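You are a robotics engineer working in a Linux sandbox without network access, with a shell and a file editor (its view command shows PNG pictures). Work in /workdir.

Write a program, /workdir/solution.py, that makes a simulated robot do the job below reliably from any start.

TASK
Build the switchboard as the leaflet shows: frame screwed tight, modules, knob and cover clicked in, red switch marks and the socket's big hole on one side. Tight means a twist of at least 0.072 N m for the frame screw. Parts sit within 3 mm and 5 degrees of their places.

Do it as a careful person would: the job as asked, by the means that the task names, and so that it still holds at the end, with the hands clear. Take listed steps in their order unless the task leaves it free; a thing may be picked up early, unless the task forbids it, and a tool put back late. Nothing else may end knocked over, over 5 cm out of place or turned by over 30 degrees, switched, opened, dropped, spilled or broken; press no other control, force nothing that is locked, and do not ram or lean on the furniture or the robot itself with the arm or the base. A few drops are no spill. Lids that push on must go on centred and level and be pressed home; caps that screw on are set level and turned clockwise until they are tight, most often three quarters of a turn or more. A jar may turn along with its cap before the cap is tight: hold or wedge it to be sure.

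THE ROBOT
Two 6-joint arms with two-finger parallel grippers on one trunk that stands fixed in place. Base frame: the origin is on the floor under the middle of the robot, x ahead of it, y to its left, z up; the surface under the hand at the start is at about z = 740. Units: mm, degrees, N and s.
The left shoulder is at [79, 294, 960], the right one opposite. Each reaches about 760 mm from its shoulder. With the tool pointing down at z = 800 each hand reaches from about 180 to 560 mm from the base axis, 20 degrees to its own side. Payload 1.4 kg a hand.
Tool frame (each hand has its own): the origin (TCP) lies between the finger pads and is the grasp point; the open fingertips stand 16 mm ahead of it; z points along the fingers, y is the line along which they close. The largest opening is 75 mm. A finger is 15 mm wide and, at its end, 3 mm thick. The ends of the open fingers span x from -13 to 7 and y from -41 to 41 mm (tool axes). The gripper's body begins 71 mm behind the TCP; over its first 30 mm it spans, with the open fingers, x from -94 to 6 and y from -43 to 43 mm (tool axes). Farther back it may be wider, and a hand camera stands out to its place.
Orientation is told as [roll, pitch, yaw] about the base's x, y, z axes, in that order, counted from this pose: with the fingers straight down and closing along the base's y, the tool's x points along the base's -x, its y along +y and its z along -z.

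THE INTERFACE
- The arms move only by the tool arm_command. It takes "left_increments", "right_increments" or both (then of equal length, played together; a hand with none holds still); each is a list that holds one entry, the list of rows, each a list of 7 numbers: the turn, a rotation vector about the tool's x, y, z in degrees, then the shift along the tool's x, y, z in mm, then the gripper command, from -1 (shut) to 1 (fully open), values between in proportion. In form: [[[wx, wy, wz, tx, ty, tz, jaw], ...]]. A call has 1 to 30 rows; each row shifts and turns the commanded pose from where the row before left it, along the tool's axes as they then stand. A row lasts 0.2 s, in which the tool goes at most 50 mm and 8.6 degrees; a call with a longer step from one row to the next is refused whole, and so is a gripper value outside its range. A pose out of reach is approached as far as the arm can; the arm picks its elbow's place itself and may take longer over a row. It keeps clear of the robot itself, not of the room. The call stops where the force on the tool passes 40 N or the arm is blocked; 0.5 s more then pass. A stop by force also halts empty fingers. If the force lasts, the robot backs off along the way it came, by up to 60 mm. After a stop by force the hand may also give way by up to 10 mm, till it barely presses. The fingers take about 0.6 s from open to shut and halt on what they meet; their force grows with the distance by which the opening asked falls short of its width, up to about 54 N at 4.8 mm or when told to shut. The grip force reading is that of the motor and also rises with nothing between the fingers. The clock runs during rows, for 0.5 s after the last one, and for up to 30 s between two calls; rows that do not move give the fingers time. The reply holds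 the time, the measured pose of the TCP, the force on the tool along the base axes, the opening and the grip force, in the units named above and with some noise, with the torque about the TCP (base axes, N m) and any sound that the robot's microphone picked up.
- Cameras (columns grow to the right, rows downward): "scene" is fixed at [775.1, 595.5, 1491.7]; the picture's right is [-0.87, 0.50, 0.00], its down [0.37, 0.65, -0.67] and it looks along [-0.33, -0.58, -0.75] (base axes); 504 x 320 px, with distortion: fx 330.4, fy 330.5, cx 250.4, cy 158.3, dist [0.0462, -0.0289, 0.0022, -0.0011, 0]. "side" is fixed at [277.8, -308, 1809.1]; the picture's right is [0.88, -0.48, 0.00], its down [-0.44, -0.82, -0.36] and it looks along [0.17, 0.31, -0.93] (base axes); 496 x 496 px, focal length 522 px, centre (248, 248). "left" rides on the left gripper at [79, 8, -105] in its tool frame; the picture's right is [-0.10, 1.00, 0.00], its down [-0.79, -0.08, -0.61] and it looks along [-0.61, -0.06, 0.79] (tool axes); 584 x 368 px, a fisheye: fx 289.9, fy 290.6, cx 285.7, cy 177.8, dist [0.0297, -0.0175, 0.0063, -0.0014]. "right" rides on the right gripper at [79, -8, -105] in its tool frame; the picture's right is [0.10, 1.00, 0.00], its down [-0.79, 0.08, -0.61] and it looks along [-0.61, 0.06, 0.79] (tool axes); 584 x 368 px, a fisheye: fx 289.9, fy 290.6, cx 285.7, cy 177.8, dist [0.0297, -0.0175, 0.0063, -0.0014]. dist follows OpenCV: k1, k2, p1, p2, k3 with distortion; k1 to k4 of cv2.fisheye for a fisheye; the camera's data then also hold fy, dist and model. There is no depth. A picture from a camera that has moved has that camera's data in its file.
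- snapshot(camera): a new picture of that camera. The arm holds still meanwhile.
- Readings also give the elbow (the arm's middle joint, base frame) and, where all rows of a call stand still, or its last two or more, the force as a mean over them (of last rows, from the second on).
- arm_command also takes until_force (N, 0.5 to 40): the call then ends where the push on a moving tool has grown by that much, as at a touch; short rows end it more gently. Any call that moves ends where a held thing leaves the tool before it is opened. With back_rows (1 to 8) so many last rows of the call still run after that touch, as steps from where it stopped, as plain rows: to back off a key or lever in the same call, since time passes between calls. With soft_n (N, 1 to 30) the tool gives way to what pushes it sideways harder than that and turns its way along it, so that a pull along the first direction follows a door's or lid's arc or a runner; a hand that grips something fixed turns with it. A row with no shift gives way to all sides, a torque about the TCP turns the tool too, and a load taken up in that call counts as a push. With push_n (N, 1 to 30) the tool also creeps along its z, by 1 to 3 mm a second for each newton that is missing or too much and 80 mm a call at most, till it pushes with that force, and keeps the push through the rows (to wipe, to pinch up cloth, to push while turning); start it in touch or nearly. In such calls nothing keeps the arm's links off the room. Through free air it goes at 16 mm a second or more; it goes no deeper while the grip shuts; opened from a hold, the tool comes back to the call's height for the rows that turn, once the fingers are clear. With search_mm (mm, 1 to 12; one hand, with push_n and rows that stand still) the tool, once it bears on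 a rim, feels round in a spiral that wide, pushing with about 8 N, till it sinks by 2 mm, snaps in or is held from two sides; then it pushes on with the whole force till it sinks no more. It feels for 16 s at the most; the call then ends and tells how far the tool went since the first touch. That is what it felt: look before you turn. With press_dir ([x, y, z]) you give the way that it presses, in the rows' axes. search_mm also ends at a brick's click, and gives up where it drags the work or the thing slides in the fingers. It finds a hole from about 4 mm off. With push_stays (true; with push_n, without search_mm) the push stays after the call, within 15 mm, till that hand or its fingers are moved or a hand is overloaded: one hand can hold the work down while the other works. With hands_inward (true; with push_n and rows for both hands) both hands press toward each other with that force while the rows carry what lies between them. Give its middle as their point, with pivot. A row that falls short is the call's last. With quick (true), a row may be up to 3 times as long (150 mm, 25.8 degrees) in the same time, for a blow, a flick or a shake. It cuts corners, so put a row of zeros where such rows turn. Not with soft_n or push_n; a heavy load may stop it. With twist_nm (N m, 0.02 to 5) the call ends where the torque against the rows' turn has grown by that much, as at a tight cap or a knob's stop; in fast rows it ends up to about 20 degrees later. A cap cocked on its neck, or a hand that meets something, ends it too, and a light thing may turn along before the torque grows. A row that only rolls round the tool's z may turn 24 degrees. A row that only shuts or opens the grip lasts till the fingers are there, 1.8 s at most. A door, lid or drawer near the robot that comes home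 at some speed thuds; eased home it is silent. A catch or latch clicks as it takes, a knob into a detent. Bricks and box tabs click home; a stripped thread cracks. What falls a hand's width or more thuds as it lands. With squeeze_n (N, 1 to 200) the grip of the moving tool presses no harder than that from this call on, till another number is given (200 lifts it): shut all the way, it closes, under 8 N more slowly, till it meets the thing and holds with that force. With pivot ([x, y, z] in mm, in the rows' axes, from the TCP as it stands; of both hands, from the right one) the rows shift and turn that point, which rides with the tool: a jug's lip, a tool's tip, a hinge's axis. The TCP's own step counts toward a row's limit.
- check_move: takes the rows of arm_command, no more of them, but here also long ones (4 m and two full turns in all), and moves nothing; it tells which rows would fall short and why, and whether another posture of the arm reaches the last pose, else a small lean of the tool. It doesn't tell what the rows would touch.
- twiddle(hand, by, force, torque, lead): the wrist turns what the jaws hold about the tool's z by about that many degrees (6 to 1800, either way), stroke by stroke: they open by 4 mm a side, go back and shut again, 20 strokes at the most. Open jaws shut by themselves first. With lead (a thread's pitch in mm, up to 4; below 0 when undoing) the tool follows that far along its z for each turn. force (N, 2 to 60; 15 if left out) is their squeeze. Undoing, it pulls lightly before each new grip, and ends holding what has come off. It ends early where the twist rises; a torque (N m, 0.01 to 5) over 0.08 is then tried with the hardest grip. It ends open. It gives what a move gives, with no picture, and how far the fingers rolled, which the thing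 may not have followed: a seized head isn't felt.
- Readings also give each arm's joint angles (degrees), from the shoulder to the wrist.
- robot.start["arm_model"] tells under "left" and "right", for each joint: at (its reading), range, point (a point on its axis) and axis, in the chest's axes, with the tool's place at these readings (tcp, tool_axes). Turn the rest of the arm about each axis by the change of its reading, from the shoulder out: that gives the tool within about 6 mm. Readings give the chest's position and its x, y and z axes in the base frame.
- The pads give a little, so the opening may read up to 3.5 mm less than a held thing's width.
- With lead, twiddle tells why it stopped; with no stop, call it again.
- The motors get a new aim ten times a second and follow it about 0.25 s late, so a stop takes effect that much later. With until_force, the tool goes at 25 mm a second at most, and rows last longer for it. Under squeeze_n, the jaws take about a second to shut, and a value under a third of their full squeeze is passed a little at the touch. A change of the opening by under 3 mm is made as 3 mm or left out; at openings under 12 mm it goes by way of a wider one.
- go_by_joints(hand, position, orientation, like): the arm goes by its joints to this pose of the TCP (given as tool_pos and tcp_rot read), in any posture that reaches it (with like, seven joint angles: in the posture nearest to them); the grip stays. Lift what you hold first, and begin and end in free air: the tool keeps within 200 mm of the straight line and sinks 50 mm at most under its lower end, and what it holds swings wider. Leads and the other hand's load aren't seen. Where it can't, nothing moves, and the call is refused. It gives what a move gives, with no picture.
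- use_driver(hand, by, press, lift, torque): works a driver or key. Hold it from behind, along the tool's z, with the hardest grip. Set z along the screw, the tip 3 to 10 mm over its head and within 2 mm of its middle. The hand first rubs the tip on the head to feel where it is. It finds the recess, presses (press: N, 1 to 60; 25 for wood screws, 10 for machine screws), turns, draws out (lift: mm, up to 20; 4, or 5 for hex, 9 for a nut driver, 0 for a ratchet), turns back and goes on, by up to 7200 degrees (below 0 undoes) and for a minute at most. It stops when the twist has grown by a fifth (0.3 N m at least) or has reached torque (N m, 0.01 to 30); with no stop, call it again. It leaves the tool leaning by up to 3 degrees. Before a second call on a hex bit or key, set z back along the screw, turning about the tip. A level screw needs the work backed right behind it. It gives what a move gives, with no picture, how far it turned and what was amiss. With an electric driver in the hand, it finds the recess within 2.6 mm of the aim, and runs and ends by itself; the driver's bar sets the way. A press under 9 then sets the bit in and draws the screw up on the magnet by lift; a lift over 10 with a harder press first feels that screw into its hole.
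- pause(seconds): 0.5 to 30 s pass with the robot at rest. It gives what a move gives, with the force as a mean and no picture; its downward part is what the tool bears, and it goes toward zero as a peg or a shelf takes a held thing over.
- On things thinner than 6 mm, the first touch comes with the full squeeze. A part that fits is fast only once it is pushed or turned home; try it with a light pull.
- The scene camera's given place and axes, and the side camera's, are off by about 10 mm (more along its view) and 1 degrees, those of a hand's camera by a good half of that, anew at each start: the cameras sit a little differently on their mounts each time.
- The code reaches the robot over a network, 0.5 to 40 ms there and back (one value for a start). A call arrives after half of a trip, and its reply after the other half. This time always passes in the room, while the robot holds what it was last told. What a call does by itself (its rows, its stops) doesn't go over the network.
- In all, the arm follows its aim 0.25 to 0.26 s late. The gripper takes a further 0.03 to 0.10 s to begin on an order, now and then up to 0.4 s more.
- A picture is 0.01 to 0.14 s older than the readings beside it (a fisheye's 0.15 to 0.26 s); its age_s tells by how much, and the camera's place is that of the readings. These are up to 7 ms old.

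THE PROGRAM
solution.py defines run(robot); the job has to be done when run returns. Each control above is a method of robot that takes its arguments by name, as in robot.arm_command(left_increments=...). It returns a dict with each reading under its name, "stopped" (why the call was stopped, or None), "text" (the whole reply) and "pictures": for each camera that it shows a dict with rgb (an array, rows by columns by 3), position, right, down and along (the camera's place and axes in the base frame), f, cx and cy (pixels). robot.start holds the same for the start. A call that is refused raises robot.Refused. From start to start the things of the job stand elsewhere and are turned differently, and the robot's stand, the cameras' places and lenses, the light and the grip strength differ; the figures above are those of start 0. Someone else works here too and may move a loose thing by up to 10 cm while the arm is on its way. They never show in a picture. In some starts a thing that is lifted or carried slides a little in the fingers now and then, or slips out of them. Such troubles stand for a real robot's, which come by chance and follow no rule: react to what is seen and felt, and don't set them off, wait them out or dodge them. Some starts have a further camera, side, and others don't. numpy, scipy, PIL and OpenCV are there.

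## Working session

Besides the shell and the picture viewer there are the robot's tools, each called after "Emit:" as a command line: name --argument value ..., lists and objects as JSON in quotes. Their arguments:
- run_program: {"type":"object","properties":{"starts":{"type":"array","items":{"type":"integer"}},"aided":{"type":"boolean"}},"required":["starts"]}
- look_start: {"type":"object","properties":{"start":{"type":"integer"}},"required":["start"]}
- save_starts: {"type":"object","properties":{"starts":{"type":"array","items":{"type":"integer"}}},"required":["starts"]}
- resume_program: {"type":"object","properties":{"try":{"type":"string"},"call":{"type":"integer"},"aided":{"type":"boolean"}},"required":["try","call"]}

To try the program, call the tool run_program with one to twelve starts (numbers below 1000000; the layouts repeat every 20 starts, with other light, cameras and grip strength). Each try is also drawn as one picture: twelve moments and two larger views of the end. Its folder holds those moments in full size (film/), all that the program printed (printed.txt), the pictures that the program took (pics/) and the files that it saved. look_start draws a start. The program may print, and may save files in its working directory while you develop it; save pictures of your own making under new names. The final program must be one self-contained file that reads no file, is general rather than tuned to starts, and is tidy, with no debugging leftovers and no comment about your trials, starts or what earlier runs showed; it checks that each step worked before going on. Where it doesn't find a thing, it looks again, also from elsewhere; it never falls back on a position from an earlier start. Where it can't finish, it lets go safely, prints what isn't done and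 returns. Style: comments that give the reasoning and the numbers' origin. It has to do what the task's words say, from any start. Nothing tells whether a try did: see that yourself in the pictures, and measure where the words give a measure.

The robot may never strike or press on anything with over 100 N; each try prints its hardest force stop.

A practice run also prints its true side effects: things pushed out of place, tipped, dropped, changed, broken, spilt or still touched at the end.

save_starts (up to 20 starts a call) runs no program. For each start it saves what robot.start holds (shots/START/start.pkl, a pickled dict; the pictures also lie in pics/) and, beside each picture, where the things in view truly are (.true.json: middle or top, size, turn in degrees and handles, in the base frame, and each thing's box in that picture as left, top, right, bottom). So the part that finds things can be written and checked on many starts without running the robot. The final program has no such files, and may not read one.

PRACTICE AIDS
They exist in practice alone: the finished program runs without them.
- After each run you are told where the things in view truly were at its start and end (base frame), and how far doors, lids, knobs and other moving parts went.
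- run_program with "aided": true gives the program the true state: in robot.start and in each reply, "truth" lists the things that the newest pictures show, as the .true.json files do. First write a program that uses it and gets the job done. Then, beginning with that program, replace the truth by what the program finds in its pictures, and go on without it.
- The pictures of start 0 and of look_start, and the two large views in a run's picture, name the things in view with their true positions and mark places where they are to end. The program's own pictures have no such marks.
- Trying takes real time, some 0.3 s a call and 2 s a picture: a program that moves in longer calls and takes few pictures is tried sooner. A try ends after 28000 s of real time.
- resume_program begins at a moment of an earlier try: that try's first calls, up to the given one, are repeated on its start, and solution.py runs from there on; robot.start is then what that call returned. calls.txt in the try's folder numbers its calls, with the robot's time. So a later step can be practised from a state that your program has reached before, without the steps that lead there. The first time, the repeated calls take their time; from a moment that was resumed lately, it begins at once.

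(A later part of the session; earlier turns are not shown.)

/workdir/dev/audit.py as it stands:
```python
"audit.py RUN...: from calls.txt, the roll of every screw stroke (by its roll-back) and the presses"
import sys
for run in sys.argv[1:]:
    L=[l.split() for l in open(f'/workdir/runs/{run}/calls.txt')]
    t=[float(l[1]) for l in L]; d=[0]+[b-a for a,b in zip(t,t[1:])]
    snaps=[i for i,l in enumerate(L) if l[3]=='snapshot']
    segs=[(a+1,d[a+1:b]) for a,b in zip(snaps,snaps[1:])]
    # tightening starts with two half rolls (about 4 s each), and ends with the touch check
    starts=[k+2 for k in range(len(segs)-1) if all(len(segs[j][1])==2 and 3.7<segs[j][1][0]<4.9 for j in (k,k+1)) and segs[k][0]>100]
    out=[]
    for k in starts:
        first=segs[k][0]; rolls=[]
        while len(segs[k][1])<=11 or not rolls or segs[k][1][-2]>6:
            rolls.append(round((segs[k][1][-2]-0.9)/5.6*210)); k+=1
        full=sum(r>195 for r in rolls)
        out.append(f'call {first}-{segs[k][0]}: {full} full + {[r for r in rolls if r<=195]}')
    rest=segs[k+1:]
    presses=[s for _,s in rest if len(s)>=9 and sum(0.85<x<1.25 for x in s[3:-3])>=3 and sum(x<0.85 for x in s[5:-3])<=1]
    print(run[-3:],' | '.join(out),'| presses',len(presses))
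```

```bash
cd /workdir; python3 dev/audit.py 068_start223 068_start226 068_start227 068_start231 068_start234 | cut -c1-420; ls runs/068_start230/pics | tail -120 | grep png | tr '\n' ' '
```

```text
223 call 149-222: 0 full + [94, 94, 94, 90, 15, 7, 26, 8, 7, 22] | call 280-477: 7 full + [98, 94, 94, 94, 19, 7, 120, 120, 176, 49, 131, 0, 49, 49, 49] | call 338-477: 7 full + [176, 49, 131, 0, 49, 49, 49] | call 504-634: 8 full + [131, 4, 49, 49, 49] | presses 11
226 call 135-208: 0 full + [94, 90, 98, 94, 15, 7, 19, 7, 0, 26] | call 244-432: 8 full + [94, 94, 90, 94, 26, 8, 124, 120, 112, 4, 45, 49, 45] | call 302-432: 8 full + [112, 4, 45, 49, 45] | call 459-598: 8 full + [146, 4, 49, 49, 45, 49] | presses 11
227 call 156-229: 0 full + [94, 94, 94, 94, 19, 7, 38, 19, 8, 26] | call 266-454: 8 full + [98, 98, 94, 94, 22, 8, 135, 120, 169, 7, 49, 49, 49] | call 324-454: 8 full + [169, 7, 49, 49, 49] | call 481-611: 8 full + [154, 11, 49, 45, 49] | presses 11
231 call 133-206: 0 full + [94, 94, 94, 94, 19, 11, 30, 19, 11, 26] | call 245-433: 8 full + [94, 94, 94, 94, 19, 8, 116, 124, 154, 4, 49, 45, 49] | call 303-433: 8 full + [154, 4, 49, 45, 49] | call 460-673: 9 full + [71, 109, 49, 8, 113, 120, 19, 52, 4, 7, 49, 45, 49, 52] | call 595-673: 0 full + [19, 52, 4, 7, 49, 45, 49, 52] | presses 11
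234 call 141-214: 0 full + [94, 94, 94, 94, 19, 8, 41, 11, 8, 26] | call 248-436: 8 full + [94, 94, 94, 94, 22, 11, 120, 116, 116, 11, 49, 56, 49] | call 306-436: 8 full + [116, 11, 49, 56, 49] | call 463-593: 8 full + [131, 15, 45, 45, 49] | presses 12
500_left.png 510_left.png 524_left.png 532_right.png 535_right.png 538_right.png 550_right.png 561_right.png 572_right.png 582_right.png 593_right.png 603_right.png 614_right.png 624_right.png 633_right.png 643_right.png 653_right.png 663_right.png 673_right.png 688_right.png 695_left.png 698_left.png 707_left.png 713_left.png 716_left.png 738_left.png 744_left.png 760_left.png 766_left.png 769_left.png 778_left.png 784_left.png 787_left.png 810_left.png 816_left.png 831_left.png 837_left.png 840_left.png 850_left.png 856_left.png 859_left.png 875_left.png 882_right.png 898_right.png 905_left.png 909_left.png 918_left.png 924_left.png 927_left.png 940_left.png 947_right.png 963_right.png 970_left.png 978_left.png 982_left.png 986_left.png 989_left.png 992_left.png 995_left.png 998_left.png 
```

View /workdir/runs/068_start230/film.png

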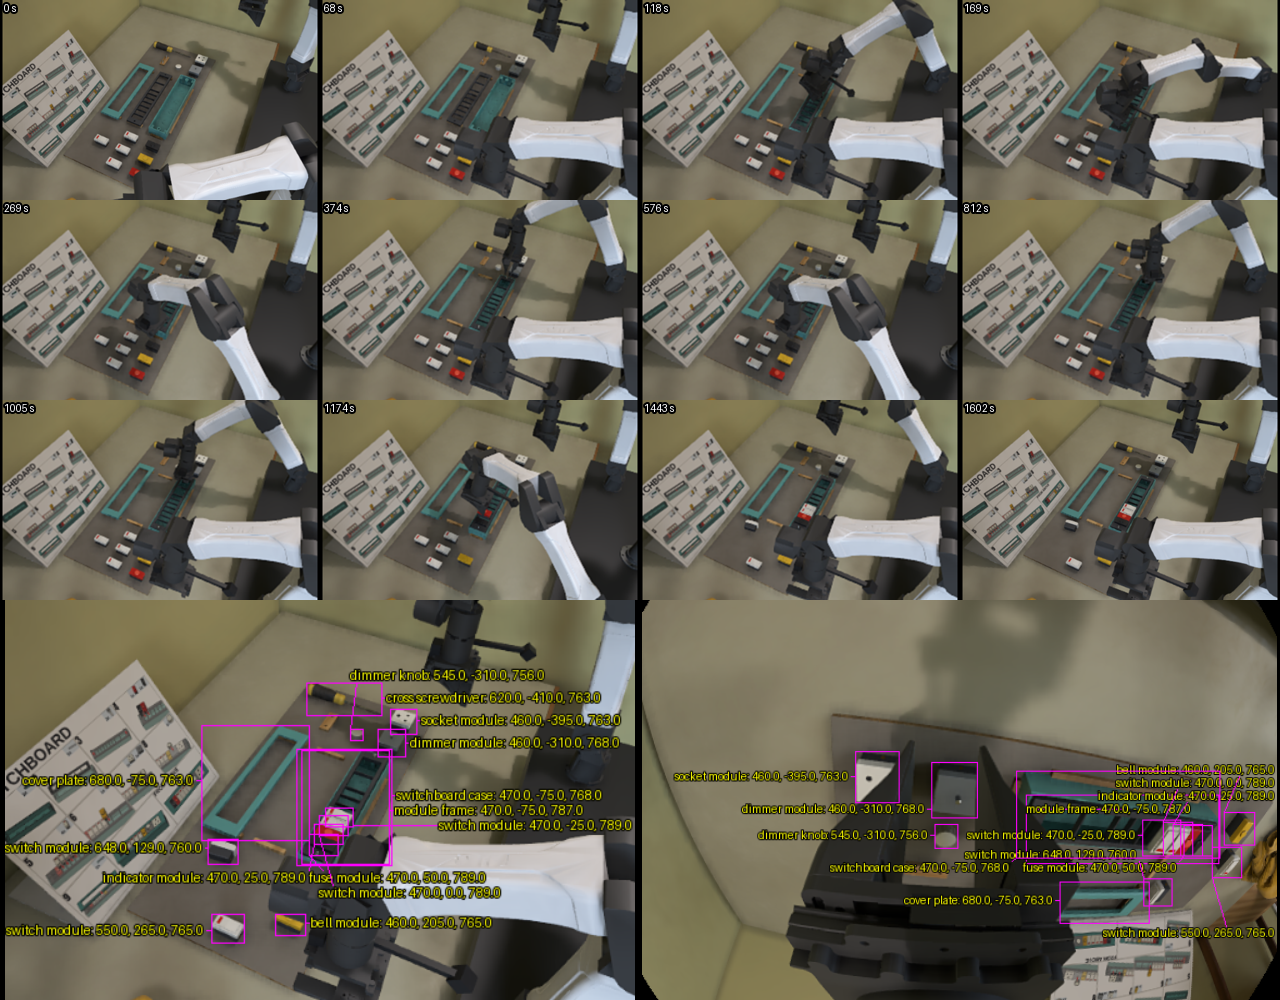

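```bash
cd /workdir && cmp solution.py runs/068_start234/solution.py && cmp solution.py old/solution_067.py && echo same; for s in 227 234; do echo == $s; grep -n -i "stop\|slip\|left the\|thud" runs/068_start$s/calls.txt | grep -v -i "torque\|twist" | cut -c1-260 | tail -12; done; echo == 230; grep -n -i "force on\|thud\|blocked" runs/068_start230/calls.txt | cut -c1-200 | tail -5; head -3 runs/068_start230/calls.txt | cut -c1-200; ls runs/068_start234/pics | grep png | sort -n | tail -22 | tr '\n' ' '; python3 -c "
from PIL import Image, ImageDraw
ns=['947_right','963_right','970_left','978_left','982_left','986_left']
M=Image.new('RGB',(584*2,368*3))
for i,n in enumerate(ns):
    im=Image.open(f'runs/068_start230/pics/{n}.png').convert('RGB').rotate(180); ImageDraw.Draw(im).text((4,4),n,fill='yellow'); M.paste(im,(584*(i%2),368*(i//2)))
M.save('dev/m.png')"
```

```text
same
== 227
== 234
== 230
1 1.6 s arm_command
2 5.0 s arm_command
3 5.7 s arm_command
1269_right.png 1278_right.png 1284_right.png 1287_right.png 1305_right.png 1311_right.png 1327_right.png 1333_right.png 1336_right.png 1345_right.png 1358_right.png 1364_right.png 1367_right.png 1372_right.png 1381_right.png 1387_right.png 1390_right.png 1393_right.png 1398_right.png 1402_right.png 1409_right.png 1424_right.png 
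```

View /workdir/dev/m.png

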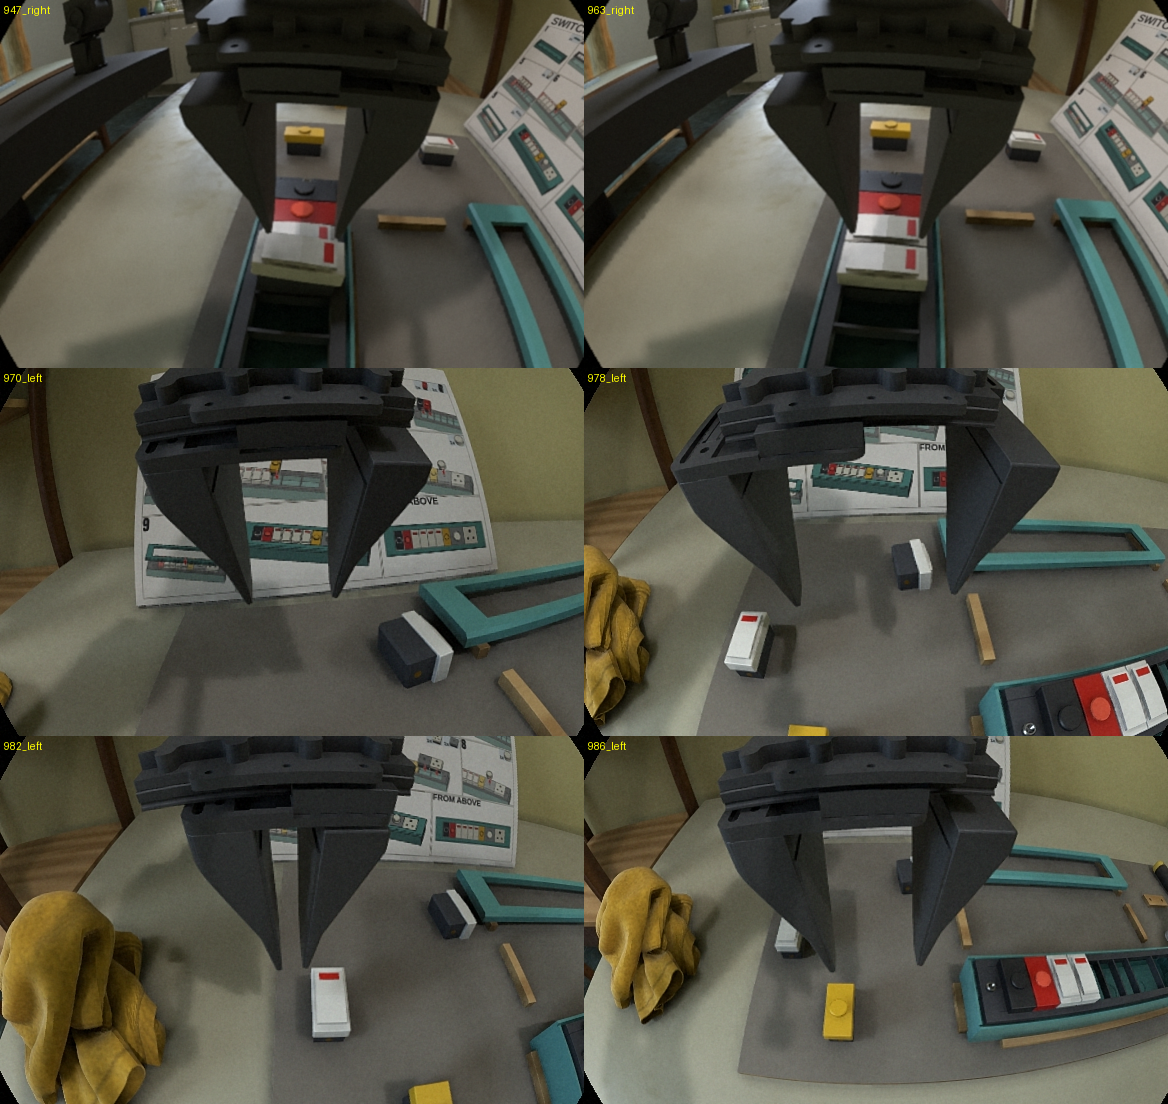

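View /workdir/runs/068_start234/film.png

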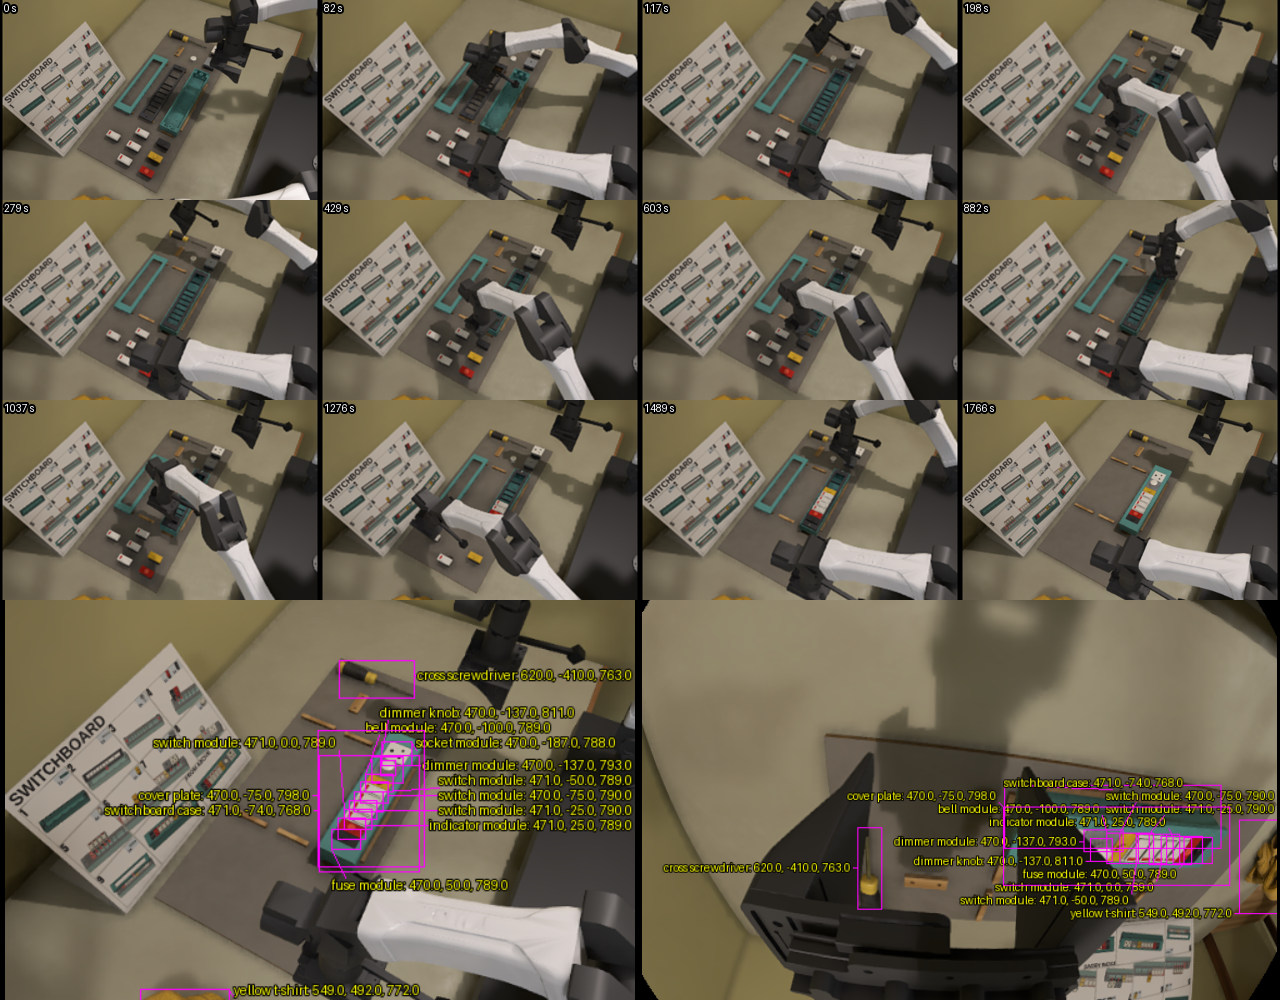

